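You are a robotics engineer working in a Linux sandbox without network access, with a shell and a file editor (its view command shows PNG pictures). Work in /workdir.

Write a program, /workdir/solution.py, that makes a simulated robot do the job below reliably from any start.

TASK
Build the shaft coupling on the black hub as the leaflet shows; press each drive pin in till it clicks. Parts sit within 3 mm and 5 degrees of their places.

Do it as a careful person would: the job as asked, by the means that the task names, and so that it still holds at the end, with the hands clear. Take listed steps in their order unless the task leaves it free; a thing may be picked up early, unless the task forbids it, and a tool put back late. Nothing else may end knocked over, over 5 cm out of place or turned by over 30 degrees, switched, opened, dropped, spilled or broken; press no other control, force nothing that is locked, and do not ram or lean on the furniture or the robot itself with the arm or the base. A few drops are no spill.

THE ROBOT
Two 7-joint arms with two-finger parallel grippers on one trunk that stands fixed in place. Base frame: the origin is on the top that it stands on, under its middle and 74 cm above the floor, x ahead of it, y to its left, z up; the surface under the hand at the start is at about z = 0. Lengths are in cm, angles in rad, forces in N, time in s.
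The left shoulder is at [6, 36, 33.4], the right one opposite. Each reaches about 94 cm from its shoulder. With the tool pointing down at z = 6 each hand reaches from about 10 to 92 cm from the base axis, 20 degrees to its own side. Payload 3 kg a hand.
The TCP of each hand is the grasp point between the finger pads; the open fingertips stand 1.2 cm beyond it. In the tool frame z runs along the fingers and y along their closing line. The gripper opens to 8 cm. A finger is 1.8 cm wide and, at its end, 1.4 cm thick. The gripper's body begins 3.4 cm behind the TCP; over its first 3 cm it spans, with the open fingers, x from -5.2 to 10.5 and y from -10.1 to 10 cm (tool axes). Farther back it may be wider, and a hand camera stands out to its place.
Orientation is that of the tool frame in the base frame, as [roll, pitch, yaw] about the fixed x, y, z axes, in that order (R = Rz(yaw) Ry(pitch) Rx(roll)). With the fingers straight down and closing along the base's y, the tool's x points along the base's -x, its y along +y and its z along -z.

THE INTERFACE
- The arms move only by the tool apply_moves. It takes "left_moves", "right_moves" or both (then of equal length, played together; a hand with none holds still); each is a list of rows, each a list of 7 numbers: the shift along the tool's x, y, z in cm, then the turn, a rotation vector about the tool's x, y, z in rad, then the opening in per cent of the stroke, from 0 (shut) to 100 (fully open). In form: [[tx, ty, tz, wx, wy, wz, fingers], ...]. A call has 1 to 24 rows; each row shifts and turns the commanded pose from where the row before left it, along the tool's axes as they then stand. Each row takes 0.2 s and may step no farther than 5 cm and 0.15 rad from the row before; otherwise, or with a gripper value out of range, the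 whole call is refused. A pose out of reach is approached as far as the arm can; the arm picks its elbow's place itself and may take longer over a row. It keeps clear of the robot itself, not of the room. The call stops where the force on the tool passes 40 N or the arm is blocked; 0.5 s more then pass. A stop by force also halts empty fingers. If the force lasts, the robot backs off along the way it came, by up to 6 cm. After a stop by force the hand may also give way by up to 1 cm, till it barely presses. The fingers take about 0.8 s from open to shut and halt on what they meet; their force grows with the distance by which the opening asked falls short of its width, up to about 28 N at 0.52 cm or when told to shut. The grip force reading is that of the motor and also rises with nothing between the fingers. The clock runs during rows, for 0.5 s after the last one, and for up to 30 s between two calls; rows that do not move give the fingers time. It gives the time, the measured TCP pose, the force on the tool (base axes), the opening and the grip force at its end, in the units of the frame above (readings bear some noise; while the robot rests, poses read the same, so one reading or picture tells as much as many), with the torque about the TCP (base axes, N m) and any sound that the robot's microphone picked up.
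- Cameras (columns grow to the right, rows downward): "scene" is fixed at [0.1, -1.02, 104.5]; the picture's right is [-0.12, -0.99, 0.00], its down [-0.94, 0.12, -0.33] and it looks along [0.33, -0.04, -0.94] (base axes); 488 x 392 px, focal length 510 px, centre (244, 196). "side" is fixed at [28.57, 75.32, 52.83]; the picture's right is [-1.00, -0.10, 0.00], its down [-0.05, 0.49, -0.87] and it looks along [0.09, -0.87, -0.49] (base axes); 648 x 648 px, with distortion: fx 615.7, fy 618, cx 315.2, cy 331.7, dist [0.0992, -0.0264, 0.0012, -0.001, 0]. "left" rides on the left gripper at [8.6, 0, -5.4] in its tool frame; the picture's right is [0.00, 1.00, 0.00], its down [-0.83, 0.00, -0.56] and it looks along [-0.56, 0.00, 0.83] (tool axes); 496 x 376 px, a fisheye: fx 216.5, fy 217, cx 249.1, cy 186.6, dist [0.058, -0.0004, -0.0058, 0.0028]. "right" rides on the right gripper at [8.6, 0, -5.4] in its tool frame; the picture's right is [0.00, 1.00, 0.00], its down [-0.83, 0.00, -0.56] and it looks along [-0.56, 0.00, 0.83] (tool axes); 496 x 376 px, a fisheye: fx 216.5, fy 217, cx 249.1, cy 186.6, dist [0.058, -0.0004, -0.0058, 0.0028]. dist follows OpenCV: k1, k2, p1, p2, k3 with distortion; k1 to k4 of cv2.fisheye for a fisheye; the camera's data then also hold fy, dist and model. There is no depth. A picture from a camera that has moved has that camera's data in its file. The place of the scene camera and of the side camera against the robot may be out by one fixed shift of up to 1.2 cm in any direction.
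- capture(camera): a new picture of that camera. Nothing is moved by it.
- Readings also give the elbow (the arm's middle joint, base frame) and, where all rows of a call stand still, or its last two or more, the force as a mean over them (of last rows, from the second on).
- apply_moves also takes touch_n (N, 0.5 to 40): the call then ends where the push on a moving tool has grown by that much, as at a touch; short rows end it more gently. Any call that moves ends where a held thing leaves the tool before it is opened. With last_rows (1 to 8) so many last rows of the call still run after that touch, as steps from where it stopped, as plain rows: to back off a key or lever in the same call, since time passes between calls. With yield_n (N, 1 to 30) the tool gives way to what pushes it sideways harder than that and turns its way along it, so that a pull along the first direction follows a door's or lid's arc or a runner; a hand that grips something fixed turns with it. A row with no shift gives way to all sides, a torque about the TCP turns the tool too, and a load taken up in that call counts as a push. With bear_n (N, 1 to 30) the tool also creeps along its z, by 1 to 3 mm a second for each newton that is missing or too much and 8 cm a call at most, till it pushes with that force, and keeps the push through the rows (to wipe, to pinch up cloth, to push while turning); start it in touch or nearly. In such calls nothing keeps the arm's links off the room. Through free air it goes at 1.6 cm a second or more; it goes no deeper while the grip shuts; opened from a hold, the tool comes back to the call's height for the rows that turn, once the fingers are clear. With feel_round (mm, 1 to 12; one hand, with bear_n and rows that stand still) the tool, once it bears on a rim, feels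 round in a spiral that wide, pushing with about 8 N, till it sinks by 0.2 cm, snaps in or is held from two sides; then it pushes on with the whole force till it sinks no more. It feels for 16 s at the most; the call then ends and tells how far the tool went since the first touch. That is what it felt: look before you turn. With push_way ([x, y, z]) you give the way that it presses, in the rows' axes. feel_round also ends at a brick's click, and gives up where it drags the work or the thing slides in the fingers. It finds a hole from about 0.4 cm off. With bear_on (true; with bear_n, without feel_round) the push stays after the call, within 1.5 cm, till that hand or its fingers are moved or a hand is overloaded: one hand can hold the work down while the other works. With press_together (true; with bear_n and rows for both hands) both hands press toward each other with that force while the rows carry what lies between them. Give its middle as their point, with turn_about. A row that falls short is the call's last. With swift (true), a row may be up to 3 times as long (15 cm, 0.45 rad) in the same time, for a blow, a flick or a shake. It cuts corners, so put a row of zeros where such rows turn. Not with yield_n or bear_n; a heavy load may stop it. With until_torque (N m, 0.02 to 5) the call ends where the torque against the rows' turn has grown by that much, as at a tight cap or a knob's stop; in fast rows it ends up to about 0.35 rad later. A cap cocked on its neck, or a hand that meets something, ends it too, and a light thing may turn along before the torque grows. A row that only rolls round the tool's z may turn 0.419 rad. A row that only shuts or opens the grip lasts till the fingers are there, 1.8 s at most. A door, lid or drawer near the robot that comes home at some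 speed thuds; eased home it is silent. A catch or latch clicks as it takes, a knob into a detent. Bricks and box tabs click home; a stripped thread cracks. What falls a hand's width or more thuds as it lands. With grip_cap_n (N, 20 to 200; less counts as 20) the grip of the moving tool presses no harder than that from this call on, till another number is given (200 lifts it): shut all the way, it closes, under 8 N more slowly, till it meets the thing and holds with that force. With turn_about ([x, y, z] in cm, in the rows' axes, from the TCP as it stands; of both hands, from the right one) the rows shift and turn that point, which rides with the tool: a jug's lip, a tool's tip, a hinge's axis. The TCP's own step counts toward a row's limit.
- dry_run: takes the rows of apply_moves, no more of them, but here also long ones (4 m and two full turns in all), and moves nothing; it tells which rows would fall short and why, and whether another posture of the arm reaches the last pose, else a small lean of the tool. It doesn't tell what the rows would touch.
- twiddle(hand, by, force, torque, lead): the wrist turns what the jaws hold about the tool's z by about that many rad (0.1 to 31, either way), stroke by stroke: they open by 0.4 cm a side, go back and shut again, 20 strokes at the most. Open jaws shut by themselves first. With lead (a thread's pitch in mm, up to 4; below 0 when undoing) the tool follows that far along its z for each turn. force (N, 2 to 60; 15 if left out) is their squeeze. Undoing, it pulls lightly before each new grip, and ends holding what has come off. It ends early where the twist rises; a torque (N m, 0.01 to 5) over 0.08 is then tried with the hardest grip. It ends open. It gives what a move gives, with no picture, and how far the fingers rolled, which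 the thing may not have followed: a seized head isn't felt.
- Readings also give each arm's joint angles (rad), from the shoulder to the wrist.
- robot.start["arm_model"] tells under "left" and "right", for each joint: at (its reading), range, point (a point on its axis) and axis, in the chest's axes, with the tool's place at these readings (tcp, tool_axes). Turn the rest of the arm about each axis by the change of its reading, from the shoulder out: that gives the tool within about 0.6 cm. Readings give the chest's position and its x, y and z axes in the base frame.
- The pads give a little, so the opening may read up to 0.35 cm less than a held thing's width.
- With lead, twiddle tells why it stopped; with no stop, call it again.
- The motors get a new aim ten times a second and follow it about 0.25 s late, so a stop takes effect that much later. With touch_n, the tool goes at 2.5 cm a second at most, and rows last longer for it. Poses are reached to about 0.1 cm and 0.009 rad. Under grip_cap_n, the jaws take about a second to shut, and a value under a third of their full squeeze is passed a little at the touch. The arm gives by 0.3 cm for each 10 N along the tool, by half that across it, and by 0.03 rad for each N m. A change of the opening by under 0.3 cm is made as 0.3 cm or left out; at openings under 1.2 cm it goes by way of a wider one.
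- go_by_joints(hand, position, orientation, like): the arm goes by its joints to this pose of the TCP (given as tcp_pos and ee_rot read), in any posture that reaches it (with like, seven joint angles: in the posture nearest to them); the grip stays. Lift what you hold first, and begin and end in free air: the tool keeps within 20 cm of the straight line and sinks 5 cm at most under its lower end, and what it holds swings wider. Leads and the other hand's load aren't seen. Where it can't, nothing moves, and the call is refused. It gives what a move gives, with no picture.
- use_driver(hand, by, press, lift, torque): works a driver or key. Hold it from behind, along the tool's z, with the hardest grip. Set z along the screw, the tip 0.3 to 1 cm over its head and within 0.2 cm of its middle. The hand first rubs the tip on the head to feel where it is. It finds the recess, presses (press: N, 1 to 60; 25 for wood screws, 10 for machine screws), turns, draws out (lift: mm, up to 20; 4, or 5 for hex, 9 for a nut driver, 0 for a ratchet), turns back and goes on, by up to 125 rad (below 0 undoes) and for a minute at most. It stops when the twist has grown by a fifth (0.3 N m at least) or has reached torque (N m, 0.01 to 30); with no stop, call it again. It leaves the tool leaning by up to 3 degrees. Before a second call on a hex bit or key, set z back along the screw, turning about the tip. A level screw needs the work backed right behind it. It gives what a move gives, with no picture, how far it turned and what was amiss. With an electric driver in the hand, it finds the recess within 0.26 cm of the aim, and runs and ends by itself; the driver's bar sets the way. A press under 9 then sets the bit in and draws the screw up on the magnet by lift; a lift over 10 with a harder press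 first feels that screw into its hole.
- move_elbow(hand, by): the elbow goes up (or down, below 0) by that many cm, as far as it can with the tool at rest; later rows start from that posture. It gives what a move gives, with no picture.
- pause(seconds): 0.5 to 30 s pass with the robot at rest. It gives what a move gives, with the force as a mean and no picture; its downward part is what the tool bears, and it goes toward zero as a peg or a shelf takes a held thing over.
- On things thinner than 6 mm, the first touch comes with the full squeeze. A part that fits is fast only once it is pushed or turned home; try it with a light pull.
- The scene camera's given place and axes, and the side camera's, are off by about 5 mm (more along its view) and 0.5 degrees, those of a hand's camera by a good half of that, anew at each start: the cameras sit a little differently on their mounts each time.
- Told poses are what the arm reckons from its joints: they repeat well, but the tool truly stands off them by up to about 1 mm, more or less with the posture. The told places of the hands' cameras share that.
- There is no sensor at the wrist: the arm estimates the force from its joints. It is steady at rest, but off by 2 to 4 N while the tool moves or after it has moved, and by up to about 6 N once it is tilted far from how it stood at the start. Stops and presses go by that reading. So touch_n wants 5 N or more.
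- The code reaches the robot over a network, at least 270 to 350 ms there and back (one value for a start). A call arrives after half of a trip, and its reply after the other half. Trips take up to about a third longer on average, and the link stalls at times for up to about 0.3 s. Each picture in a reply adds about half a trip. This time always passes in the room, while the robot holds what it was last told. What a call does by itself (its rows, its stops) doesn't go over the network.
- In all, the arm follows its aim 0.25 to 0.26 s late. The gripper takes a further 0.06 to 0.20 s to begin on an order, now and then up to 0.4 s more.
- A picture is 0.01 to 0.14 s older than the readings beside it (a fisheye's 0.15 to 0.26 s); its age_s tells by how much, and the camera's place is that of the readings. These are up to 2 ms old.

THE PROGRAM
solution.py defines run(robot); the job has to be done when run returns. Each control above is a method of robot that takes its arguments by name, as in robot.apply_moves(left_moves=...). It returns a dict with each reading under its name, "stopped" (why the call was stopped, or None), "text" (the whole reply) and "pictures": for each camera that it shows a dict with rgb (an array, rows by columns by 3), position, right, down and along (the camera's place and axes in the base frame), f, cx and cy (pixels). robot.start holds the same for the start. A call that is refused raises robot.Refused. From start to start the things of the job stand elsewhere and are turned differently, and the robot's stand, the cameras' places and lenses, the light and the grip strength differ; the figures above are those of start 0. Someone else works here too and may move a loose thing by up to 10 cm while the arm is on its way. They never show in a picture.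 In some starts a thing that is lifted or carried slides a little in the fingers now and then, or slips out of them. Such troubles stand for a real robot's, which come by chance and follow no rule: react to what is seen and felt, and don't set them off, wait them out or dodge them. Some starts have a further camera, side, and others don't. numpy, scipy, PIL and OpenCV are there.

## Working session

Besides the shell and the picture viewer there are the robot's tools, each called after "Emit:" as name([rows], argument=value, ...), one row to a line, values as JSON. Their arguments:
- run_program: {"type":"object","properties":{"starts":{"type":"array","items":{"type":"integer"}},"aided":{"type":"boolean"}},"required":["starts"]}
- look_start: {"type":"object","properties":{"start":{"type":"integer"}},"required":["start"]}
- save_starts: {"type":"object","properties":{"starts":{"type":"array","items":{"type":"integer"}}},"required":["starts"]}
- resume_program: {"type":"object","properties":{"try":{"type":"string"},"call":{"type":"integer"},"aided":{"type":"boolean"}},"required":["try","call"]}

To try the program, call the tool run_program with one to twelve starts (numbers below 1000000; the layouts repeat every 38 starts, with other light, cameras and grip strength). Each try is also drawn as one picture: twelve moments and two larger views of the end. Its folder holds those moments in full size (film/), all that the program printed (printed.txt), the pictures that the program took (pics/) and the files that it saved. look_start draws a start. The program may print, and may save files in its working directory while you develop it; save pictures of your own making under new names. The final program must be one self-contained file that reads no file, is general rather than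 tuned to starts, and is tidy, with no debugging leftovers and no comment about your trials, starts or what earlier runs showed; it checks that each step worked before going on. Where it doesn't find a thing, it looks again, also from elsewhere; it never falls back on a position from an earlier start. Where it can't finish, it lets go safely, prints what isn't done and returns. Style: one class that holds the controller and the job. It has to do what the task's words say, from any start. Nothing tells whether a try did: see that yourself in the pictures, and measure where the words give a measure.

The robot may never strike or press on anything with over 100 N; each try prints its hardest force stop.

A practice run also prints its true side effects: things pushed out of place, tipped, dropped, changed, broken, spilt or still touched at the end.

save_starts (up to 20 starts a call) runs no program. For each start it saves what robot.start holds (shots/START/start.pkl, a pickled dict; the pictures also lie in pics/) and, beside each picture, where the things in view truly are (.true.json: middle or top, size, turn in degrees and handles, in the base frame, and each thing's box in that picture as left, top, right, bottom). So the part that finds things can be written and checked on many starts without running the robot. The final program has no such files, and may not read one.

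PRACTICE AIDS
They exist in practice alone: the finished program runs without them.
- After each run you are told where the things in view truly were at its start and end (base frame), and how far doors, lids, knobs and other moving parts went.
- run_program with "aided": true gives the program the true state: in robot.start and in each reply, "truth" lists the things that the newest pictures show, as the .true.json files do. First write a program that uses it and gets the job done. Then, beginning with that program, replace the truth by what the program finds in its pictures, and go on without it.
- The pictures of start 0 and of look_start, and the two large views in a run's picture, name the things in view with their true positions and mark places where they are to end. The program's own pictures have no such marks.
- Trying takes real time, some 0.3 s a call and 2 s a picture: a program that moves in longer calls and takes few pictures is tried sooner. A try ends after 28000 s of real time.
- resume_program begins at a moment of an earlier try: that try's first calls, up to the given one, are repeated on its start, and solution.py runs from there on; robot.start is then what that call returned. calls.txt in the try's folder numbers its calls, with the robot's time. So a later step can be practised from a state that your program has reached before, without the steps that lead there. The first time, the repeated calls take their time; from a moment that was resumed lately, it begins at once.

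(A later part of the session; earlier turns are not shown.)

Emit:
run_program(starts=[159,160,161,162,163,164,165,166,167,168,169,170])

```text
start 159: the program ran to its end; ended at 1365 s after 658 calls; force stops 0; side effects: none; picture: runs/034_start159/film.png
truly, at the start (base frame, cm): driving hub middle [31.8, -0.7, 2.7], turned -91.0 degrees; brass collar middle [40.2, 36.5, 0.4], turned -73.0 degrees; rubber buffer middle [49.8, 6.8, 1.0], turned -116.0 degrees; brass collar middle [23.6, 26.6, 0.4], turned 72.0 degrees; rubber buffer middle [43.3, 11.4, 1.0], turned -98.0 degrees; brass collar middle [36.2, 11.8, 0.4], turned 77.0 degrees; rubber buffer middle [32.4, -20.0, 1.0], turned -180.0 degrees; brass collar middle [49.5, 24.3, 0.4], turned -76.0 degrees; rubber buffer middle [16.9, 11.6, 1.0], turned 129.0 degrees; brass collar middle [54.3, 21.7, 0.4], turned 58.0 degrees; rubber buffer middle [34.7, -13.1, 1.0], turned -127.0 degrees; brass collar middle [65.4, 20.0, 0.4], turned -56.0 degrees; rubber buffer middle [29.8, -27.2, 1.0], turned 131.0 degrees; nylon spacer middle [50.8, -6.9, 0.5], turned -161.0 degrees; driven hub middle [47.1, -22.2, 2.3], turned 3.0 degrees; drive pin middle [41.7, -9.9, 0.7], turned 107.0 degrees
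truly, at the end (base frame, cm): driving hub middle [31.6, -0.6, 2.7], turned -91.0 degrees; brass collar middle [27.5, -2.9, 4.2], turned 151.0 degrees; rubber buffer middle [31.5, -5.2, 5.6], turned 155.0 degrees; brass collar middle [31.5, -5.3, 4.2], turned 43.0 degrees; rubber buffer middle [31.6, 4.2, 5.6], turned -158.0 degrees; brass collar middle [35.6, 1.8, 4.2], turned -179.0 degrees; rubber buffer middle [27.5, -2.8, 5.6], turned 75.0 degrees; brass collar middle [31.6, 4.2, 4.2], turned 44.0 degrees; rubber buffer middle [27.5, 1.9, 5.6], turned 105.0 degrees; brass collar middle [27.5, 1.8, 4.2], turned 118.0 degrees; rubber buffer middle [35.6, 1.8, 5.6], turned 128.0 degrees; rubber buffer middle [35.6, -2.9, 5.6], turned 9.0 degrees; nylon spacer middle [31.6, -0.6, 4.3], turned 169.0 degrees; driven hub middle [31.5, -0.5, 7.0], turned -90.0 degrees; drive pin middle [31.6, 4.2, 4.6], turned 89.0 degrees; drive pin middle [27.5, -2.9, 4.6], turned -173.0 degrees
Trouble: the right arm does not get to [42. 15. 18.]
Trouble: the right hand has not got hold of the buffer
Trouble: the right hand has not got hold of the buffer
Trouble: the left hand has not got hold of the buffer
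The coupling is built.

start 160: the program ran to its end; ended at 1641 s after 737 calls; force stops 1, the hardest at 43 N; side effects: none; picture: runs/034_start160/film.png
truly, at the start (base frame, cm): driving hub middle [20.6, 12.0, 2.7], turned -157.0 degrees; brass collar middle [50.9, 33.9, 0.4], turned -137.0 degrees; rubber buffer middle [38.0, 4.5, 1.0], turned 161.0 degrees; brass collar middle [17.8, 40.4, 0.4], turned -148.0 degrees; rubber buffer middle [26.0, -10.8, 1.0], turned -33.0 degrees; brass collar middle [24.3, 34.5, 0.4], turned 145.0 degrees; rubber buffer middle [27.8, -3.0, 1.0], turned -44.0 degrees; brass collar middle [34.6, 9.4, 0.4], turned -127.0 degrees; rubber buffer middle [15.6, -19.6, 1.0], turned 62.0 degrees; brass collar middle [53.2, 42.5, 0.4], turned 179.0 degrees; rubber buffer middle [51.7, 8.9, 1.0], turned 82.0 degrees; brass collar middle [44.8, 27.3, 0.4], turned -105.0 degrees; rubber buffer middle [45.6, 3.5, 1.0], turned 168.0 degrees; nylon spacer middle [34.6, 17.6, 0.5], turned -91.0 degrees; driven hub middle [41.2, -8.1, 2.3], turned -81.0 degrees; drive pin middle [28.4, 23.9, 0.7], turned 7.0 degrees
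truly, at the end (base frame, cm): driving hub middle [23.0, 10.7, 2.7], turned -158.0 degrees; brass collar middle [22.3, 6.1, 4.2], turned 137.0 degrees; rubber buffer middle [23.7, 15.4, 5.6], turned 126.0 degrees; brass collar middle [18.6, 9.0, 4.2], turned 55.0 degrees; rubber buffer middle [19.3, 13.6, 5.6], turned -68.0 degrees; brass collar middle [19.3, 13.6, 4.2], turned -74.0 degrees; rubber buffer middle [27.4, 12.5, 5.6], turned -145.0 degrees; brass collar middle [27.4, 12.5, 4.2], turned 71.0 degrees; rubber buffer middle [26.7, 7.8, 5.6], turned -18.0 degrees; brass collar middle [26.7, 7.8, 4.2], turned 67.0 degrees; rubber buffer middle [22.4, 6.1, 5.6], turned -174.0 degrees; brass collar middle [23.7, 15.4, 4.2], turned 146.0 degrees; rubber buffer middle [18.7, 9.0, 5.6], turned 2.0 degrees; nylon spacer middle [23.0, 10.7, 4.3], turned -68.0 degrees; driven hub middle [23.1, 10.7, 7.0], turned -99.0 degrees; drive pin middle [22.3, 6.1, 4.6], turned 44.0 degrees
Trouble: the pin does not go home
Trouble: the pin does not go home
The coupling is built.

start 161: the program ran to its end; ended at 1358 s after 625 calls; force stops 0; side effects: none; picture: runs/034_start161/film.png
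truly, at the start (base frame, cm): driving hub middle [16.6, 19.1, 2.7], turned 114.0 degrees; brass collar middle [21.5, -1.9, 0.4], turned -170.0 degrees; rubber buffer middle [24.6, -19.1, 1.0], turned 10.0 degrees; brass collar middle [42.7, -9.0, 0.4], turned -53.0 degrees; rubber buffer middle [13.4, -11.4, 1.0], turned 51.0 degrees; brass collar middle [28.5, -1.3, 0.4], turned -13.0 degrees; rubber buffer middle [39.5, -4.1, 1.0], turned 154.0 degrees; brass collar middle [44.8, -2.7, 0.4], turned 9.0 degrees; rubber buffer middle [10.1, -18.3, 1.0], turned -156.0 degrees; brass collar middle [56.7, 36.6, 0.4], turned -127.0 degrees; rubber buffer middle [24.3, -29.8, 1.0], turned -178.0 degrees; brass collar middle [50.9, 6.3, 0.4], turned 26.0 degrees; rubber buffer middle [33.7, -5.1, 1.0], turned 160.0 degrees; nylon spacer middle [50.9, -7.6, 0.5], turned -157.0 degrees; driven hub middle [43.2, -20.4, 2.3], turned 12.0 degrees; drive pin middle [38.2, 2.8, 0.7], turned 152.0 degrees
truly, at the end (base frame, cm): driving hub middle [21.7, 11.0, 2.7], turned 112.0 degrees; brass collar middle [26.4, 10.3, 4.2], turned 77.0 degrees; rubber buffer middle [17.1, 11.7, 5.6], turned 119.0 degrees; brass collar middle [17.1, 11.7, 4.2], turned 159.0 degrees; rubber buffer middle [19.9, 15.4, 5.6], turned -151.0 degrees; brass collar middle [24.7, 14.7, 4.2], turned -52.0 degrees; rubber buffer middle [24.6, 14.7, 5.6], turned 57.0 degrees; brass collar middle [20.0, 15.4, 4.2], turned 155.0 degrees; rubber buffer middle [18.8, 7.3, 5.6], turned 170.0 degrees; brass collar middle [23.5, 6.6, 4.2], turned -176.0 degrees; rubber buffer middle [23.5, 6.7, 5.6], turned -68.0 degrees; brass collar middle [18.8, 7.3, 4.2], turned -103.0 degrees; rubber buffer middle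 [26.4, 10.4, 5.6], turned -44.0 degrees; nylon spacer middle [21.8, 11.0, 4.3], turned -135.0 degrees; driven hub middle [21.7, 11.0, 7.0], turned -8.0 degrees; drive pin middle [20.0, 15.4, 4.6], turned 111.0 degrees
The coupling is built.

start 162: the program ran to its end; ended at 1254 s after 588 calls; force stops 0; side effects: none; picture: runs/034_start162/film.png
truly, at the start (base frame, cm): driving hub middle [32.9, 0.2, 2.7], turned -88.0 degrees; brass collar middle [34.9, -10.5, 0.4], turned 175.0 degrees; rubber buffer middle [30.3, 12.8, 1.0], turned -9.0 degrees; brass collar middle [35.9, 10.5, 0.4], turned 143.0 degrees; rubber buffer middle [45.9, 8.9, 1.0], turned -162.0 degrees; brass collar middle [40.0, 38.7, 0.4], turned 22.0 degrees; rubber buffer middle [22.8, -2.5, 1.0], turned -76.0 degrees; brass collar middle [13.8, 24.2, 0.4], turned -129.0 degrees; rubber buffer middle [12.5, -20.9, 1.0], turned 79.0 degrees; brass collar middle [57.1, 36.4, 0.4], turned -46.0 degrees; rubber buffer middle [29.5, -21.8, 1.0], turned -2.0 degrees; brass collar middle [49.7, 15.3, 0.4], turned 112.0 degrees; rubber buffer middle [20.9, -16.9, 1.0], turned 54.0 degrees; nylon spacer middle [17.0, 4.0, 0.5], turned -167.0 degrees; driven hub middle [46.7, -17.3, 2.3], turned -71.0 degrees; drive pin middle [41.2, 29.4, 0.7], turned 172.0 degrees
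truly, at the end (base frame, cm): driving hub middle [32.7, 0.2, 2.7], turned -87.0 degrees; rubber buffer middle [36.8, 2.7, 5.6], turned 163.0 degrees; brass collar middle [36.7, 2.7, 4.2], turned -109.0 degrees; rubber buffer middle [32.6, 4.9, 5.6], turned 127.0 degrees; brass collar middle [28.6, 2.3, 4.2], turned 101.0 degrees; rubber buffer middle [37.0, -2.0, 5.6], turned -148.0 degrees; brass collar middle [33.0, -4.5, 4.2], turned -140.0 degrees; rubber buffer middle [33.0, -4.6, 5.6], turned -177.0 degrees; brass collar middle [28.8, -2.4, 4.2], turned -88.0 degrees; rubber buffer middle [28.7, -2.3, 5.6], turned 107.0 degrees; brass collar middle [32.6, 4.8, 4.2], turned -155.0 degrees; rubber buffer middle [28.6, 2.3, 5.6], turned -131.0 degrees; nylon spacer middle [32.8, 0.1, 4.3], turned -13.0 degrees; driven hub middle [32.8, 0.2, 7.0], turned -148.0 degrees; drive pin middle [32.5, 4.9, 4.6], turned 120.0 degrees; drive pin middle [36.9, -2.0, 4.6], turned -27.0 degrees
The coupling is built.

start 163: the program ran to its end; ended at 1454 s after 679 calls; force stops 1, the hardest at 40 N; side effects: none; picture: runs/034_start163/film.png
truly, at the start (base frame, cm): driving hub middle [16.9, 0.9, 2.7], turned -86.0 degrees; brass collar middle [30.3, 8.3, 0.4], turned -123.0 degrees; rubber buffer middle [29.9, -16.6, 1.0], turned 152.0 degrees; brass collar middle [41.2, -0.1, 0.4], turned -82.0 degrees; rubber buffer middle [47.8, -9.3, 1.0], turned 75.0 degrees; brass collar middle [15.3, 20.0, 0.4], turned 85.0 degrees; rubber buffer middle [31.0, -5.4, 1.0], turned 110.0 degrees; brass collar middle [36.8, 32.5, 0.4], turned -42.0 degrees; rubber buffer middle [35.8, -8.8, 1.0], turned -14.0 degrees; brass collar middle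 [20.2, 37.3, 0.4], turned 161.0 degrees; rubber buffer middle [23.7, -16.8, 1.0], turned 174.0 degrees; brass collar middle [45.7, 34.1, 0.4], turned 134.0 degrees; rubber buffer middle [9.4, -16.9, 1.0], turned 50.0 degrees; nylon spacer middle [11.4, 12.8, 0.5], turned -82.0 degrees; driven hub middle [45.6, -31.4, 2.3], turned -31.0 degrees; drive pin middle [42.4, 8.0, 0.7], turned -132.0 degrees
truly, at the end (base frame, cm): driving hub middle [21.5, 0.8, 2.7], turned -83.0 degrees; brass collar middle [25.9, -1.0, 4.2], turned -40.0 degrees; rubber buffer middle [17.2, 2.7, 5.6], turned -144.0 degrees; brass collar middle [25.3, 3.6, 4.2], turned 150.0 degrees; rubber buffer middle [17.8, -2.0, 5.6], turned -143.0 degrees; brass collar middle [17.8, -2.0, 4.2], turned 53.0 degrees; rubber buffer middle [25.8, -1.1, 5.6], turned -95.0 degrees; brass collar middle [21.0, 5.5, 4.2], turned 71.0 degrees; rubber buffer middle [25.3, 3.6, 5.6], turned 82.0 degrees; brass collar middle [22.1, -3.8, 4.2], turned -148.0 degrees; rubber buffer middle [21.0, 5.5, 5.6], turned 172.0 degrees; brass collar middle [17.2, 2.7, 4.2], turned -144.0 degrees; rubber buffer middle [22.1, -3.8, 5.6], turned 18.0 degrees; nylon spacer middle [21.6, 0.8, 4.3], turned 164.0 degrees; driven hub middle [21.5, 0.8, 7.0], turned -24.0 degrees; drive pin middle [21.0, 5.5, 4.6], turned 111.0 degrees
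Trouble: the collar does not find its way in
Trouble: the buffer slipped out of the left hand
The coupling is built.

start 164: the program ran to its end; ended at 1254 s after 559 calls; force stops 0; side effects: none; picture: runs/034_start164/film.png
truly, at the start (base frame, cm): driving hub middle [33.4, 10.6, 2.7], turned 175.0 degrees; brass collar middle [20.5, 30.2, 0.4], turned 32.0 degrees; rubber buffer middle [13.0, -7.0, 1.0], turned 87.0 degrees; brass collar middle [52.1, 49.5, 0.4], turned -152.0 degrees; rubber buffer middle [36.6, -26.4, 1.0], turned 21.0 degrees; brass collar middle [39.9, 21.8, 0.4], turned -66.0 degrees; rubber buffer middle [22.5, -8.5, 1.0], turned 66.0 degrees; brass collar middle [41.3, 52.4, 0.4], turned 45.0 degrees; rubber buffer middle [17.2, -16.2, 1.0], turned -26.0 degrees; brass collar middle [53.2, 26.9, 0.4], turned 173.0 degrees; rubber buffer middle [31.8, -14.0, 1.0], turned -156.0 degrees; brass collar middle [46.1, 44.7, 0.4], turned -24.0 degrees; rubber buffer middle [18.2, 13.6, 1.0], turned 8.0 degrees; nylon spacer middle [51.6, 14.8, 0.5], turned 23.0 degrees; driven hub middle [47.2, -16.6, 2.3], turned -176.0 degrees; drive pin middle [50.0, 39.9, 0.7], turned 153.0 degrees
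truly, at the end (base frame, cm): driving hub middle [33.5, 10.3, 2.7], turned 176.0 degrees; brass collar middle [35.6, 6.1, 4.2], turned 162.0 degrees; rubber buffer middle [28.8, 10.7, 5.6], turned 111.0 degrees; brass collar middle [30.9, 6.4, 4.2], turned -156.0 degrees; rubber buffer middle [35.6, 6.0, 5.6], turned 19.0 degrees; brass collar middle [38.2, 10.0, 4.2], turned 69.0 degrees; rubber buffer middle [36.1, 14.2, 5.6], turned 127.0 degrees; brass collar middle [28.9, 10.7, 4.2], turned -79.0 degrees; rubber buffer middle [30.8, 6.4, 5.6], turned 60.0 degrees; brass collar middle [36.1, 14.3, 4.2], turned -130.0 degrees; rubber buffer middle [31.4, 14.6, 5.6], turned 20.0 degrees; brass collar middle [31.4, 14.5, 4.2], turned -45.0 degrees; rubber buffer middle [38.2, 10.0, 5.6], turned -25.0 degrees; nylon spacer middle [33.5, 10.3, 4.3], turned -95.0 degrees; driven hub middle [33.5, 10.3, 7.0], turned -4.0 degrees; drive pin middle [30.9, 6.4, 4.6], turned -116.0 degrees
The coupling is built.

start 165: the program ran to its end; ended at 2719 s after 1205 calls; force stops 0; side effects: none; picture: runs/034_start165/film.png
truly, at the start (base frame, cm): driving hub middle [16.1, 8.6, 2.7], turned 132.0 degrees; brass collar middle [45.7, 28.3, 0.4], turned -88.0 degrees; rubber buffer middle [34.8, 7.0, 1.0], turned -173.0 degrees; brass collar middle [30.1, 4.6, 0.4], turned -70.0 degrees; rubber buffer middle [22.6, -7.9, 1.0], turned -168.0 degrees; brass collar middle [12.3, 24.8, 0.4], turned 74.0 degrees; rubber buffer middle [15.1, -21.8, 1.0], turned -9.0 degrees; brass collar middle [18.1, 25.0, 0.4], turned -17.0 degrees; rubber buffer middle [35.7, 16.4, 1.0], turned 112.0 degrees; brass collar middle [42.8, 2.0, 0.4], turned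 174.0 degrees; rubber buffer middle [26.8, -22.6, 1.0], turned -124.0 degrees; brass collar middle [35.3, 43.1, 0.4], turned 160.0 degrees; rubber buffer middle [13.1, -11.3, 1.0], turned -146.0 degrees; nylon spacer middle [40.9, 9.7, 0.5], turned 159.0 degrees; driven hub middle [34.4, -9.0, 2.3], turned -90.0 degrees; drive pin middle [42.3, 33.2, 0.7], turned 162.0 degrees
truly, at the end (base frame, cm): driving hub middle [20.2, 7.7, 2.7], turned 137.0 degrees; brass collar middle [16.7, 11.0, 4.2], turned 44.0 degrees; rubber buffer middle [24.7, 9.1, 5.6], turned 1.0 degrees; brass collar middle [24.7, 9.1, 4.2], turned 155.0 degrees; rubber buffer middle [21.3, 12.3, 5.6], turned -177.0 degrees; brass collar middle [19.1, 3.1, 4.2], turned -134.0 degrees; rubber buffer middle [15.5, 6.3, 5.9], turned 133.0 degrees; brass collar middle [15.6, 6.3, 4.2], turned 133.0 degrees; rubber buffer middle [16.8, 11.1, 5.8], turned -160.0 degrees; brass collar middle [21.3, 12.3, 4.2], turned 35.0 degrees; rubber buffer middle [19.1, 3.1, 5.6], turned 9.0 degrees; brass collar middle [23.7, 4.5, 4.2], turned -78.0 degrees; rubber buffer middle [17.0, 8.6, 5.1], turned -86.0 degrees; nylon spacer middle [20.2, 7.7, 4.3], turned 42.0 degrees; driven hub middle [34.4, -9.0, 2.3], turned -90.0 degrees; drive pin middle [16.8, 11.0, 4.6], turned 136.0 degrees
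Trouble: the buffer does not go home
Giving up: fit fails time after time
Not fitted: buffer, cover

start 166: the program ran to its end; ended at 1462 s after 677 calls; force stops 0; side effects: none; picture: runs/034_start166/film.png
truly, at the start (base frame, cm): driving hub middle [15.6, -0.3, 2.7], turned -15.0 degrees; brass collar middle [23.7, 12.0, 0.4], turned -82.0 degrees; rubber buffer middle [33.1, -1.9, 1.0], turned 30.0 degrees; brass collar middle [41.4, 31.6, 0.4], turned -24.0 degrees; rubber buffer middle [32.1, -24.6, 1.0], turned -15.0 degrees; brass collar middle [19.2, 11.8, 0.4], turned -93.0 degrees; rubber buffer middle [16.4, -18.3, 1.0], turned -49.0 degrees; brass collar middle [57.9, 27.8, 0.4], turned 130.0 degrees; rubber buffer middle [37.7, 8.7, 1.0], turned 88.0 degrees; brass collar middle [19.6, 21.7, 0.4], turned -159.0 degrees; rubber buffer middle [30.1, -19.8, 1.0], turned -16.0 degrees; brass collar middle [52.2, -1.3, 0.4], turned -46.0 degrees; rubber buffer middle [34.7, -32.9, 1.0], turned 0.0 degrees; nylon spacer middle [40.2, 0.9, 0.5], turned -27.0 degrees; driven hub middle [44.9, -18.1, 2.3], turned -3.0 degrees; drive pin middle [29.5, -9.8, 0.7], turned 15.0 degrees
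truly, at the end (base frame, cm): driving hub middle [22.2, -0.6, 2.7], turned -13.0 degrees; brass collar middle [26.8, -1.6, 4.2], turned 35.0 degrees; rubber buffer middle [26.8, -1.6, 5.6], turned -118.0 degrees; brass collar middle [17.6, 0.5, 4.2], turned -55.0 degrees; rubber buffer middle [17.6, 0.5, 5.6], turned -16.0 degrees; brass collar middle [25.4, 2.9, 4.2], turned 62.0 degrees; rubber buffer middle [23.6, -5.1, 5.6], turned 46.0 degrees; brass collar middle [19.0, -4.1, 4.2], turned -78.0 degrees; rubber buffer middle [25.4, 2.9, 5.6], turned 43.0 degrees; brass collar middle [23.6, -5.1, 4.2], turned -37.0 degrees; rubber buffer middle [20.8, 3.9, 5.6], turned -118.0 degrees; brass collar middle [20.8, 3.9, 4.2], turned 46.0 degrees; rubber buffer middle [19.0, -4.0, 5.6], turned -14.0 degrees; nylon spacer middle [22.2, -0.6, 4.3], turned 65.0 degrees; driven hub middle [22.1, -0.6, 7.0], turned 107.0 degrees; drive pin middle [19.0, -4.1, 4.6], turned -97.0 degrees
Trouble: the spacer does not go home
Trouble: the pin slipped out of the right hand
The coupling is built.

start 167: the program ran to its end; ended at 1518 s after 686 calls; force stops 0; side effects: none; picture: runs/034_start167/film.png
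truly, at the start (base frame, cm): driving hub middle [19.3, 2.6, 2.7], turned -63.0 degrees; brass collar middle [35.2, 42.4, 0.4], turned -47.0 degrees; rubber buffer middle [28.9, -23.0, 1.0], turned 84.0 degrees; brass collar middle [47.8, 27.9, 0.4], turned 50.0 degrees; rubber buffer middle [15.3, -14.6, 1.0], turned -77.0 degrees; brass collar middle [17.9, 30.1, 0.4], turned -37.0 degrees; rubber buffer middle [32.4, -10.8, 1.0], turned 62.0 degrees; brass collar middle [20.5, 22.5, 0.4], turned 146.0 degrees; rubber buffer middle [33.8, 0.2, 1.0], turned -62.0 degrees; brass collar middle [18.4, 16.2, 0.4], turned 122.0 degrees; rubber buffer middle [45.6, -1.0, 1.0], turned 1.0 degrees; brass collar middle [45.0, 5.4, 0.4], turned -156.0 degrees; rubber buffer middle [32.1, 11.8, 1.0], turned -149.0 degrees; nylon spacer middle [37.2, -33.8, 0.5], turned 68.0 degrees; driven hub middle [48.9, -20.1, 2.3], turned -2.0 degrees; drive pin middle [22.5, 15.8, 0.7], turned -96.0 degrees
truly, at the end (base frame, cm): driving hub middle [22.0, 2.0, 2.7], turned -59.0 degrees; brass collar middle [24.4, -2.0, 4.2], turned -3.0 degrees; rubber buffer middle [24.4, -2.0, 5.6], turned -90.0 degrees; brass collar middle [19.6, 6.0, 4.2], turned 166.0 degrees; rubber buffer middle [17.3, 1.9, 5.6], turned 166.0 degrees; brass collar middle [19.7, -2.1, 4.2], turned 109.0 degrees; rubber buffer middle [19.6, 6.0, 5.6], turned 32.0 degrees; brass collar middle [17.3, 1.9, 4.2], turned 175.0 degrees; rubber buffer middle [26.7, 2.0, 5.6], turned 106.0 degrees; brass collar middle [26.7, 2.0, 4.2], turned -134.0 degrees; rubber buffer middle [19.7, -2.1, 5.6], turned -43.0 degrees; brass collar middle [24.3, 6.1, 4.2], turned -139.0 degrees; rubber buffer middle [24.3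, 6.1, 5.6], turned 76.0 degrees; nylon spacer middle [22.0, 2.0, 4.3], turned 165.0 degrees; driven hub middle [22.1, 2.0, 7.0], turned -59.0 degrees; drive pin middle [26.7, 2.1, 4.6], turned 33.0 degrees
Trouble: the spacer slipped out of the left hand
Trouble: the collar slipped out of the right hand
Trouble: the buffer slipped out of the left hand
Trouble: the cover slipped out of the left hand
The coupling is built.

start 168: the program ran to its end; ended at 2552 s after 1183 calls; force stops 1, the hardest at 40 N; side effects: none; picture: runs/034_start168/film.png
truly, at the start (base frame, cm): driving hub middle [32.0, -3.0, 2.7], turned -90.0 degrees; brass collar middle [54.4, 26.4, 0.4], turned -165.0 degrees; rubber buffer middle [33.5, -13.1, 1.0], turned 70.0 degrees; brass collar middle [42.6, 11.4, 0.4], turned 130.0 degrees; rubber buffer middle [18.5, -15.0, 1.0], turned -165.0 degrees; brass collar middle [57.1, 20.3, 0.4], turned -106.0 degrees; rubber buffer middle [43.6, -11.3, 1.0], turned -81.0 degrees; brass collar middle [47.8, 3.6, 0.4], turned -3.0 degrees; rubber buffer middle [25.3, -27.3, 1.0], turned 106.0 degrees; brass collar middle [60.4, 28.9, 0.4], turned -15.0 degrees; rubber buffer middle [27.6, 7.6, 1.0], turned 62.0 degrees; brass collar middle [52.3, -2.1, 0.4], turned 142.0 degrees; rubber buffer middle [17.6, -22.5, 1.0], turned 102.0 degrees; nylon spacer middle [51.0, 10.2, 0.5], turned -175.0 degrees; driven hub middle [41.2, -30.4, 2.3], turned -61.0 degrees; drive pin middle [26.9, 18.2, 0.7], turned 116.0 degrees
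truly, at the end (base frame, cm): driving hub middle [31.8, -3.0, 2.7], turned -92.0 degrees; brass collar middle [29.0, -4.4, 5.0], turned 118.0 degrees; rubber buffer middle [33.5, -13.1, 1.0], turned 70.0 degrees; brass collar middle [35.9, -0.9, 4.2], turned 128.0 degrees; rubber buffer middle [18.5, -15.0, 1.0], turned -165.0 degrees; brass collar middle [27.9, -0.5, 4.2], turned 72.0 degrees; rubber buffer middle [43.6, -11.3, 1.0], turned -81.0 degrees; brass collar middle [35.8, -5.5, 4.2], turned 114.0 degrees; rubber buffer middle [25.3, -27.3, 1.0], turned 106.0 degrees; brass collar middle [27.6, -5.2, 4.2], turned 178.0 degrees; rubber buffer middle [27.6, 7.6, 1.0], turned 62.0 degrees; brass collar middle [32.0, 1.7, 4.2], turned -131.0 degrees; rubber buffer middle [17.6, -22.5, 1.0], turned 102.0 degrees; nylon spacer middle [31.8, -3.1, 4.3], turned -58.0 degrees; driven hub middle [18.1, 16.1, 2.3], turned -120.0 degrees; drive pin middle [32.0, 1.7, 4.6], turned 110.0 degrees
Trouble: the right hand has not got hold of the collar
Trouble: the right hand has not got hold of the collar
Trouble: no collar is to be seen
Trouble: no collar is to be seen
Trouble: no collar is to be seen
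Trouble: no collar is to be seen
Trouble: no collar is to be seen
Trouble: no collar is to be seen
Trouble: no collar is to be seen
Trouble: no collar is to be seen
Giving up: fit fails time after time
Not fitted: collar, buffer, buffer, buffer, buffer, buffer, buffer, cover

start 169: the program ran to its end; ended at 1234 s after 591 calls; force stops 0; side effects: none; picture: runs/034_start169/film.png
truly, at the start (base frame, cm): driving hub middle [32.0, 2.0, 2.7], turned -90.0 degrees; brass collar middle [45.7, 6.9, 0.4], turned 16.0 degrees; rubber buffer middle [35.7, 11.9, 1.0], turned 14.0 degrees; brass collar middle [43.2, 29.2, 0.4], turned -43.0 degrees; rubber buffer middle [21.9, -3.1, 1.0], turned -67.0 degrees; brass collar middle [62.8, 34.4, 0.4], turned -168.0 degrees; rubber buffer middle [27.0, -12.5, 1.0], turned 2.0 degrees; brass collar middle [52.4, 2.7, 0.4], turned 61.0 degrees; rubber buffer middle [20.8, -24.2, 1.0], turned -51.0 degrees; brass collar middle [49.9, 43.6, 0.4], turned 126.0 degrees; rubber buffer middle [29.3, -21.9, 1.0], turned -125.0 degrees; brass collar middle [42.2, 41.8, 0.4], turned -106.0 degrees; rubber buffer middle [30.0, -28.7, 1.0], turned -119.0 degrees; nylon spacer middle [49.5, -4.3, 0.5], turned -41.0 degrees; driven hub middle [43.8, -18.5, 2.3], turned -13.0 degrees; drive pin middle [28.1, 16.1, 0.7], turned 69.0 degrees
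truly, at the end (base frame, cm): driving hub middle [32.1, 1.9, 2.7], turned -90.0 degrees; brass collar middle [36.2, -0.5, 4.2], turned 122.0 degrees; rubber buffer middle [36.2, -0.5, 5.6], turned 59.0 degrees; brass collar middle [32.1, 6.5, 4.2], turned -2.0 degrees; rubber buffer middle [36.1, 4.2, 5.6], turned 0.0 degrees; brass collar middle [28.0, -0.5, 4.2], turned 132.0 degrees; rubber buffer middle [32.1, 6.5, 5.6], turned -89.0 degrees; brass collar middle [36.2, 4.2, 4.2], turned 90.0 degrees; rubber buffer middle [32.1, -2.8, 5.6], turned 118.0 degrees; brass collar middle [32.1, -2.8, 4.2], turned 156.0 degrees; rubber buffer middle [28.0, 4.2, 5.6], turned 76.0 degrees; brass collar middle [28.1, 4.2, 4.2], turned -46.0 degrees; rubber buffer middle [28.1, -0.5, 5.6], turned -119.0 degrees; nylon spacer middle [32.2, 1.9, 4.3], turned 32.0 degrees; driven hub middle [32.2, 1.9, 7.0], turned -150.0 degrees; drive pin middle [36.2, 4.2, 4.6], turned 30.0 degrees
Trouble: the pin slipped out of the right hand
Trouble: the collar slipped out of the right hand
The coupling is built.

start 170: the program ran to its end; ended at 1425 s after 665 calls; force stops 1, the hardest at 43 N; side effects: none; picture: runs/034_start170/film.png
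truly, at the start (base frame, cm): driving hub middle [24.4, 2.5, 2.7], turned 165.0 degrees; brass collar middle [49.1, 5.6, 0.4], turned -62.0 degrees; rubber buffer middle [34.0, -9.9, 1.0], turned -106.0 degrees; brass collar middle [45.7, 27.1, 0.4], turned 147.0 degrees; rubber buffer middle [23.4, -20.4, 1.0], turned 143.0 degrees; brass collar middle [43.9, 36.1, 0.4], turned 127.0 degrees; rubber buffer middle [40.0, -1.8, 1.0], turned -59.0 degrees; brass collar middle [21.9, 17.6, 0.4], turned 122.0 degrees; rubber buffer middle [35.8, 8.9, 1.0], turned 97.0 degrees; brass collar middle [40.3, 6.4, 0.4], turned -103.0 degrees; rubber buffer middle [18.3, -18.9, 1.0], turned 122.0 degrees; brass collar middle [48.7, 33.5, 0.4], turned -12.0 degrees; rubber buffer middle [22.8, -27.9, 1.0], turned 104.0 degrees; nylon spacer middle [37.4, -16.4, 0.5], turned 94.0 degrees; driven hub middle [45.1, -27.9, 2.3], turned -94.0 degrees; drive pin middle [24.0, 30.0, 0.7], turned 44.0 degrees
truly, at the end (base frame, cm): driving hub middle [24.3, 2.4, 2.7], turned 163.0 degrees; brass collar middle [23.3, 7.0, 4.2], turned 27.0 degrees; rubber buffer middle [27.8, 5.7, 5.6], turned -16.0 degrees; brass collar middle [19.9, 3.8, 4.2], turned -64.0 degrees; rubber buffer middle [19.9, 3.8, 5.6], turned -2.0 degrees; brass collar middle [20.9, -0.8, 4.2], turned -28.0 degrees; rubber buffer middle [23.3, 7.0, 5.6], turned -122.0 degrees; brass collar middle [28.8, 1.0, 4.2], turned -135.0 degrees; rubber buffer middle [28.8, 1.0, 5.6], turned -119.0 degrees; brass collar middle [27.7, 5.6, 4.2], turned -30.0 degrees; rubber buffer middle [20.9, -0.8, 5.6], turned 43.0 degrees; brass collar middle [25.4, -2.2, 4.2], turned -151.0 degrees; rubber buffer middle [25.4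, -2.2, 5.6], turned -122.0 degrees; nylon spacer middle [24.4, 2.4, 4.3], turned -61.0 degrees; driven hub middle [24.4, 2.4, 7.0], turned 103.0 degrees; drive pin middle [19.9, 3.8, 4.6], turned -164.0 degrees
The coupling is built.
```

```bash
cd /workdir; ls runs/034_start165 runs/034_start165/film; ls runs/034_start165/pics | wc -l; cat tr.sh; cat proxy.py; cat exp.py; cat exp_res.py; cat mkres.py
```

```text
runs/034_start165:
calls.txt
film
film.png
pics
printed.txt
solution.py

runs/034_start165/film:
00_0s.png
01_62s.png
02_136s.png
03_241s.png
04_383s.png
05_595s.png
06_959s.png
07_1188s.png
08_1463s.png
09_1803s.png
10_2221s.png
11_2719s.png
524
#!/bin/bash
# tr.sh run pattern occurrence before after : log lines around a match
n=$(grep -n "$2" runs/$1/out.txt | sed -n ${3:-1}p | cut -d: -f1)
sed -n $((n-${4:-10})),$((n+${5:-0}))p runs/$1/out.txt | sed -e 's/stopped in row \([0-9]*\) ([a-z ]*): the force on the tool changed[^<]*/TOUCH@\1 /' -e 's#persist/##; s#fit/##; s#/move##; s#look_at_hub/look_at#hub#; s#travel/follow#go#; s#set_fingers#f#; s#, #,#g; s/hardest press[^:]*: [0-9]* N//; s/the [a-z]* tool went since the first touch//; s/stopped in row . ([a-z]* hand): it sank[^<]*/SANK /' | grep -v PIC | cut -c1-${6:-170}


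import pickle, time, traceback
class Proxy:
    def __init__(s,robot):
        s._r=robot; s.start=robot.start; s.Refused=robot.Refused; s.out=open('out.txt','w',buffering=1); s.n=0; s.truth=robot.start.get('truth'); s.b=None; s.wall={}; s.t0=time.time()
    def watch(s,b):
        import copy
        s.b=b; s.L=[]; old=b.view_of; oldm=b.measure
        def view_of(hand,pic):
            p=dict(pic); p['png']=cv2.imencode('.png',p.pop('rgb'))[1]
            s.L.append(dict(n=s.n,who=s.who,hand=hand,pic=p,pose=b.pose(hand),opening=b.reading[hand+'_width'],truth=s.truth,state=copy.deepcopy({k:getattr(b,k) for k in('arms','parts','hub','stacks','rack','leaflet','table')})))
            return old(hand,pic)
        def measure(views,part):
            import sys
            r=oldm(views,part); f=sys._getframe(1); f=f.f_back if f.f_code.co_name[0]=='<' else f
            if f.f_code.co_name not in('spot_parts','find_hub'): s.note('     m',part.kind,len(views),r.xy.round(2),round(r.yaw,3),'rise',round(r.rise,2),'fit',round(r.fit,2),s.off(r))
            return r
        b.view_of=view_of; b.measure=measure
    def off(s,r):
        if not s.truth: return ''
        t=min(s.truth,key=lambda t:apart(t['centre'],r.xy))
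        return ('err',(r.xy-t['centre'][:2]).round(2).tolist()) if apart(t['centre'],r.xy)<1.5 else ''
    def fitted(s,kind,xy):
        T=[t for t in s.truth or [] if {'cover':'driven'}.get(kind,kind) in t['name'] and apart(t['centre'],xy)<3]
        return [(np.round(np.array(t['centre'])-at(xy),2).tolist(),t['tilt']) for t in T]
    def save(s): s.note('WALL',s.wall,time.time()-s.t0,time.process_time(),time.ctime(s.t0)); pickle.dump(s.L,open('log.pkl','wb'))
    def note(s,*a): print(*a,file=s.out)
    def __getattr__(s,name):
        def f(**k):
            import sys
            fr=sys._getframe(1); who=[]
            while fr and fr.f_code.co_name not in('run','build'):
                if fr.f_code.co_name[0]!='<': who.append(fr.f_code.co_name)
                fr=fr.f_back
            who=s.who='/'.join(who[::-1])
            h=k.get('hand') or k.get('camera') or ('left' if 'left_moves' in k else 'right')
            t0=time.time()
            try: r=getattr(s._r,name)(**k)
            except s.Refused as e:
                s.note('   REFUSED',who,h,np.round(k.get('position',0),1),np.round(k.get('like',0),2),str(e)[:150]); raise
            s.wall[name]=s.wall.get(name,0)+time.time()-t0; s.n+=1; s.truth=r.get('truth',s.truth)
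            if name=='pause': s.note(s.n,who,'PAUSE',r['left_width'],r['left_grip_force'],r['right_width'],r['right_grip_force']); return r
            if name=='capture': s.note(s.n,who,h,'PIC'); return r
            ex=[l[:170] for l in r['text'].split('\n') if not l.startswith(('left_','right_','chest','time','left joints','right joints','stops so','head pan'))]
            if name=='dry_run': s.note(s.n,who,h,ex); return r
            s.note(s.n,r['time_s'],who,h[0],r[h+'_tcp_pos'],'F',r[h+'_contact_force'],'w',r[h+'_width'],r[h+'_grip_force'],*([np.round(r[h+'_joint angles'],1)] if name=='go_by_joints' else []),*ex,s.inhand(r,h))
            return r
        return f
    def inhand(s,r,h):
        if not s.truth or not s.b or not s.b.arms[h].load: return ''
        p=np.array(r[h+'_tcp_pos']); R=Rotation.from_euler('xyz',r[h+'_ee_rot']).as_matrix()
        t=min(s.truth,key=lambda t:np.linalg.norm(t['centre']-p))
        return f"<{t['name'][-6:]} {np.round(R.T@(t['centre']-p),2)} {t['tilt']}>" if np.linalg.norm(t['centre']-p)<4 else ''

def run(robot):
    robot=Proxy(robot); b=CouplingBuilder(robot); robot.watch(b)
    try: b.build()
    except Exception: robot.note(traceback.format_exc()); print(traceback.format_exc()[-400:])
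    robot.save()

def run(robot):
    import base64
    st,fix,model=pickle.loads(base64.b64decode("gASVxBIAAAAAAAB9lCiMBXBhcnRzlF2UKIwFdHlwZXOUjA9TaW1wbGVOYW1lc3BhY2WUk5QpUpR9lCiMBGtpbmSUjAVjb3ZlcpSMAnh5lIwWbnVtcHkuX2NvcmUubXVsdGlhcnJheZSMDF9yZWNvbnN0cnVjdJSTlIwFbnVtcHmUjAduZGFycmF5lJOUSwCFlEMBYpSHlFKUKEsBSwKFlGgOjAVkdHlwZZSTlIwCZjiUiYiHlFKUKEsDjAE8lE5OTkr/////Sv////9LAHSUYolDECNuODe2nUJA+EA3aB2RK8CUdJRijAN5YXeUaAuMBnNjYWxhcpSTlGgaQwgbP5sBXljXv5SGlFKUjARyaXNllGghaBpDCOMTp65wyMI/lIaUUpSMA2ZpdJRoIWgaQwjpCbDO3VHlP5SGlFKUjAVyYW5nZZRoIWgaQwhqeye0SXpIQJSGlFKUdWJoBSlSlH2UKGgIjAZjb2xsYXKUaApoDWgQSwCFlGgSh5RSlChLAUsChZRoGolDEB6Eh2HV9TJAoFRfpdYYIUCUdJRiaB9oIWgaQwgAAAAAAABAq5SGlFKUaCVoIWgaQwiMFbchrXbQPpSGlFKUaCloIWgaQwiVkdg7zmbiP5SGlFKUaC1oIWgaQwjsQ0mJXmVKQJSGlFKUdWJoBSlSlH2UKGgIaDNoCmgNaBBLAIWUaBKHlFKUKEsBSwKFlGgaiUMQ8vClEFdiRUAW6B9dDz0xQJR0lGJoH2ghaBpDCAAAAAAAAAAAlIaUUpRoJWghaBpDCMX8YeFUOdY+lIaUUpRoKWghaBpDCPRtKSXQBuI/lIaUUpRoLWghaBpDCLGD2xbWf0hAlIaUUpR1YmgFKVKUfZQoaAhoM2gKaA1oEEsAhZRoEoeUUpQoSwFLAoWUaBqJQxCG8/p06rxIQD4fSlXiXQVAlHSUYmgfaCFoGkMIAAAAAAAAAACUhpRSlGglaCFoGkMImeK4EHuC5D6UhpRSlGgpaCFoGkMIe5ccvJIq5D+UhpRSlGgtaCFoGkMIHRnb+WWzRECUhpRSlHViaAUpUpR9lChoCIwGYnVmZmVylGgKaA1oEEsAhZRoEoeUUpQoSwFLAoWUaBqJQxD1HNRmq9U5QCrV/esHVi7AlHSUYmgfaCFoGkMIAAAAAAAAUK6UhpRSlGglaCFoGkMItUBhBbRX076UhpRSlGgpaCFoGkMI1OJQkVqN7j+UhpRSlGgtaCFoGkMIJi6Sb3kqRECUhpRSlHViaAUpUpR9lChoCGhwaApoDWgQSwCFlGgSh5RSlChLAUsChZRoGolDEASvQn+vHDJA9z3xWNmSH8CUdJRiaB9oIWgaQwgAAAAAAACgsZSGlFKUaCVoIWgaQwgHnbGV7hfZvpSGlFKUaCloIWgaQwh4xAQTzevuP5SGlFKUaC1oIWgaQwjg27ZfcSxEQJSGlFKUdWJoBSlSlH2UKGgIaHBoCmgNaBBLAIWUaBKHlFKUKEsBSwKFlGgaiUMQLIqaPlnaOEB1DyH2gvI/wJR0lGJoH2ghaBpDCAAAAAAAAHCklIaUUpRoJWghaBpDCDbXdKoDxem+lIaUUpRoKWghaBpDCBYqLYjkOOw/lIaUUpRoLWghaBpDCH1p1cmTCUZAlIaUUpR1YmgFKVKUfZQoaAhocGgKaA1oEEsAhZRoEoeUUpQoSwFLAoWUaBqJQxCHxu1/OBokQMwkQNCaWyDAlHSUYmgfaCFoGkMIAAAAAAAAAACUhpRSlGglaCFoGkMI6Syl4Hv90L6UhpRSlGgpaCFoGkMIIc8SWTRv7j+UhpRSlGgtaCFoGkMIVeuNv+C5RECUhpRSlHViaAUpUpR9lChoCGhwaApoDWgQSwCFlGgSh5RSlChLAUsChZRoGolDEJmF5hUxByVA9pfnXTJrNsCUdJRiaB9oIWgaQwgAAAAAAAAAAJSGlFKUaCVoIWgaQwhbQHb/IXLrvpSGlFKUaCloIWgaQwjVcZz8EdDrP5SGlFKUaC1oIWgaQwgIDoeJu+xEQJSGlFKUdWJoBSlSlH2UKGgIaHBoCmgNaBBLAIWUaBKHlFKUKEsBSwKFlGgaiUMQqRKRKX/cRUAHi6xKqTg7wJR0lGJoH2ghaBpDCAAAAAAAAAAAlIaUUpRoJWghaBpDCC4ezvD/RN++lIaUUpRoKWghaBpDCBpd5fo/3eM/lIaUUpRoLWghaBpDCK+PR5itK0hAlIaUUpR1YmgFKVKUfZQoaAhoM2gKaA1oEEsAhZRoEoeUUpQoSwFLAoWUaBqJQxBulhdW1lk2QOxG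zv1uLDNAlHSUYmgfaCFoGkMIAAAAAAAAQJeUhpRSlGglaCFoGkMIxnkdAM5E2T6UhpRSlGgpaCFoGkMIXYpwAdAC4z+UhpRSlGgtaCFoGkMIVf15o6QbR0CUhpRSlHViaAUpUpR9lChoCGgzaApoDWgQSwCFlGgSh5RSlChLAUsChZRoGolDEK8xgk0j40hAFFeCA3p6MkCUdJRiaB9oIWgaQwgAAAAAAAAAAJSGlFKUaCVoIWgaQwgyQ6jhOxrTPpSGlFKUaCloIWgaQwgJM3+6pHfiP5SGlFKUaC1oIWgaQwhBb9J3CnVJQJSGlFKUdWJoBSlSlH2UKGgIaDNoCmgNaBBLAIWUaBKHlFKUKEsBSwKFlGgaiUMQsETKVWVlSECJEyy50OdAQJR0lGJoH2ghaBpDCAAAAAAAAJCJlIaUUpRoJWghaBpDCMTTYsD0tuU+lIaUUpRoKWghaBpDCIHlQYUAl+Q/lIaUUpRoLWghaBpDCIByoG+qFkRAlIaUUpR1YmWMA2h1YpRoBSlSlH2UKGgIaiMBAABoCmgNaBBLAIWUaBKHlFKUKEsBSwKFlGgaiUMQXq85/XniP0AY3tbSIWv/P5R0lGJoH2ghaBpDCN771+dC0OA/lIaUUpRoJWghaBpDCCydGY7T4KC/lIaUUpRoKWghaBpDCP5ylV7rR+0/lIaUUpRoLWghaBpDCC66HRP4tjNAlIaUUpR1YowGc3RhY2tzlF2UKF2UjANwaW6UYV2UajsBAABhXZRqOwEAAGFdlGo7AQAAYV2UXZRdlIwGc3BhY2VylGFljARyYWNrlF2UKF2UKGghaBpDCDgXkhYLa0FAlIaUUpRoIWgaQwitDUPvcxA3QJSGlFKUaCFoGkMIeOerSCXrbz+UhpRSlGghaBpDCJuepzHK3g9AlIaUUpRoIWgaQwhq3ej4Z3kZQJSGlFKURwAAAAAAAAAAR8AiAAAAAAAAR0AAAAAAAAAARwAAAAAAAAAAZV2UKGghaBpDCHAwhD6+bkFAlIaUUpRoIWgaQwiSDvapoUovQJSGlFKUaCFoGkMIeOerSCXrbz+UhpRSlEc/7MzMzMzMzUc/8AAAAAAAAEcAAAAAAAAAAEfAIgAAAAAAAEc/6ZmZmZmZmkcAAAAAAAAAAGVdlChoIWgaQwgA/p/uV2dBQJSGlFKUaCFoGkMIERSLCZd7PkCUhpRSlGghaBpDCHjnq0gl628/lIaUUpRHP+zMzMzMzM1HP/AAAAAAAABHAAAAAAAAAABHwCIAAAAAAABHP+mZmZmZmZpHAAAAAAAAAABlZYwHbGVhZmxldJRdlChoIWgaQwiWjttbeRNTQJSGlFKUaCFoGkMIEQ/cal7u/T+UhpRSlGghaBpDCBtYMiMfLIq/lIaUUpRLFGghaBpDCAAAAAAAoDVAlIaUUpRHAAAAAAAAAABHwCIAAAAAAABHQDsAAAAAAABHP+AAAAAAAABljAV0YWJsZZRoDWgQSwCFlGgSh5RSlChLAUsCSwKGlGgaiUMgAAAAAAAAHsAAAAAAAABOwAAAAAAAUFNAAAAAAAAQUECUdJRidX2UKIwEbGVmdJRoDWgQSwCFlGgSh5RSlChLAUsGhZRoGolDMLyixeTQTrG/W7vmqkE+2T/78tIVaB7TP1hoEp3GhFg/DHWdSqsxcj+6akyHMoZwv5R0lGKMBXJpZ2h0lGgNaBBLAIWUaBKHlFKUKEsBSwaFlGgaiUMwoSWqJxJMwz/5kJINq9y+P/joVPvMAcQ/4BOcjjLAYb9TIAmemuffPguZQTKEgXu/lHSUYnV9lCiMBGxlZnSUfZQojAJhdJRdlChHP9R/Tb349HNHP7xTjvNNahZHP7fy5I6Kcd5HQACZSvTw2EVHv4hPTG5tm+VHP+6sRxtHhCNHP9ri6xxDLKVljAVyYW5nZZRdlChdlChHwAbmEoOQQtlHQAbmEoOQQtllXZQoR7/7pWV/tpmFRz/7pWV/tpmFZV2UKEfABuYSg5BC2UdABuYSg5BC2WVdlChHP7rO7g88s+VHQAhLgn+hoM9lXZQoR8AG5hKDkELZR0AG5hKDkELZZV2UKEe/4m5Dqnm7rkdACP49HMEA52VdlChHwA0ukk8ifQNHQACdkrf+CK9lZYwFcG9pbnSUXZQoXZQoR0AYAAAAAAAAR0BCAAAAAAAARwAAAAAAAAAAZV2UKEdAGAAAAAAAAEdAQgAAAAAAAEcAAAAAAAAAAGVdlChHQCKeuFHrhR9HQEFzMzMzMzNHQD9o9cKPXCllXZQoR0Aw0euFHrhSR0A/mZmZmZmaR0A+gAAAAAAAZV2UKEdASOzMzMzMzUdAMPCj1wo9cUdALjhR64UeuGVdlChHQEjszMzMzM1HQDDwo9cKPXFHQC44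UeuFHrhlXZQoR0BM7hR64UeuR0AquFHrhR64R0ARmZmZmZmaZWWMBGF4aXOUXZQoXZQoRwAAAAAAAAAARwAAAAAAAAAAR7/wAAAAAAAAZV2UKEc/1CWu5jH4oUc/7l/YraufVkcAAAAAAAAAAGVdlChHv7rULDye7MBHP6HRTjvNNahHv+/OB19v0iBlXZQoRz/Zs9B8hLXdRz/tTjvNNahYR7+FGCqZML4OZV2UKEe/5987ZFocrEc/1Vmz0HyEtkc/4nEMspXp4mVdlChHP9obCJoCdSVHP+03S8an755Hv0OpKjBVMmFlXZQoRz9fIS13MY/FR78qNuLrHEMtRz/wAAAAAAAAZWWMBnNsaWRlc5RdlCiJiYmJiYmJZYwDdGNwlF2UKEdATOuFHrhR7EdAKrhR64UeuEfAFmZmZmZmZmWMCXRvb2xfYXhlc5RdlChdlChHv/AAAAAAAABHvxo24uscQy1HP18hLXcxj8VlXZQoR78aNuLrHEMtRz/wAAAAAAAARz8qNuLrHEMtZV2UKEe/XyEtdzGPxUc/Kjbi6xxDLUe/8AAAAAAAAGVldYwFcmlnaHSUfZQoapABAABdlChHP6zch1Tzd1xHv9sFUyYXwb5HP7IBzV+Zw4tHQAUSL61stTVHP6INmUW2w3ZHP+26shgVoHtHP7mDUVi4J/plapIBAABdlChdlChHwAbmEoOQQtlHQAbmEoOQQtllXZQoR7/7pWV/tpmFRz/7pWV/tpmFZV2UKEfABuYSg5BC2UdABuYSg5BC2WVdlChHP7rO7g88s+VHQAhLgn+hoM9lXZQoR8AG5hKDkELZR0AG5hKDkELZZV2UKEe/4m5Dqnm7rkdACP49HMEA52VdlChHwA0ukk8ifQNHQACdkrf+CK9lZWqbAQAAXZQoXZQoR0AYAAAAAAAAR8BCAAAAAAAARwAAAAAAAAAAZV2UKEdAGAAAAAAAAEfAQgAAAAAAAEcAAAAAAAAAAGVdlChHwBu4UeuFHrhHwEJdcKPXCj1HQDzUeuFHrhRlXZQoRz/g9cKPXCj2R8BB3XCj1wo9R0BAGZmZmZmaZV2UKEdAQgPXCj1wpEfAP+j1wo9cKUdAL6j1wo9cKWVdlChHQEID1wo9cKRHwD/o9cKPXClHQC+o9cKPXCllXZQoR0BGZR64UeuFR8A/Cj1wo9cKR0AUhR64UeuFZWVqpAEAAF2UKF2UKEcAAAAAAAAAAEcAAAAAAAAAAEc/8AAAAAAAAGVdlChHv6zTWoWHk95HP+/y5I6Kcd5HAAAAAAAAAABlXZQoR7/aLrHEMspYR7+Xp4bCJoCdRz/tML4N7SiNZV2UKEe/vr7fpD/lyUc/78Dr7fpD/ke/nX2/SH/LkmVdlChHP+mCqZML4N9HP7RGc4HX2/VHv+MmF8G9pRJlXZQoR7+5ZSvTw2ETRz/v19v0h/y5R79DqSowVTJhZV2UKEc/Kjbi6xxDLUe/QGJN0vGp/Ee/8AAAAAAAAGVlaq0BAABdlCiJiYmJiYmJZWqvAQAAXZQoR0BGZR64UeuFR8A/Cj1wo9cKR8ATeuFHrhR7ZWqxAQAAXZQoXZQoR7/wAAAAAAAARz8qNuLrHEMtR78qNuLrHEMtZV2UKEc/Kjbi6xxDLUc/8AAAAAAAAEe/QGJN0vGp/GVdlChHPyo24uscQy1Hv0BiTdLxqfxHv/AAAAAAAABlZXV1h5Qu"))
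    robot=Proxy(robot); robot.start=dict(robot.start); robot.start.setdefault('arm_model',model)
    b=CouplingBuilder(robot); vars(b).update(st); robot.watch(b)
    for h in fix: b.arms[h].lens_fix=fix[h]
    try:
        for kind,index in STEPS[5:7]: b.persist(b.fit,kind,index)
        print('done',b.stacks)
    except Exception: robot.note(traceback.format_exc()); print(traceback.format_exc()[-400:])
    b.stand_down(); robot.save()
import base64,pickle
def write(b,steps):
    st={k:getattr(b,k) for k in('parts','hub','stacks','rack','leaflet','table')}
    st['stacks']=[list(s) for s in st['stacks']]
    blob=base64.b64encode(pickle.dumps((st,{h:a.lens_fix for h,a in b.arms.items()},b.robot.start['arm_model']))).decode()
    open('exp_res.py','w').write(f'''
def run(robot):
    import base64
    st,fix,model=pickle.loads(base64.b64decode("{blob}"))
    robot=Proxy(robot); robot.start=dict(robot.start); robot.start.setdefault('arm_model',model)
    b=CouplingBuilder(robot); vars(b).update(st); robot.watch(b)
    for h in fix: b.arms[h].lens_fix=fix[h]
    try:
        for kind,index in {steps}: b.persist(b.fit,kind,index)
        print('done',b.stacks)
    except Exception: robot.note(traceback.format_exc()); print(traceback.format_exc()[-400:])
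    b.stand_down(); robot.save()
''')
```

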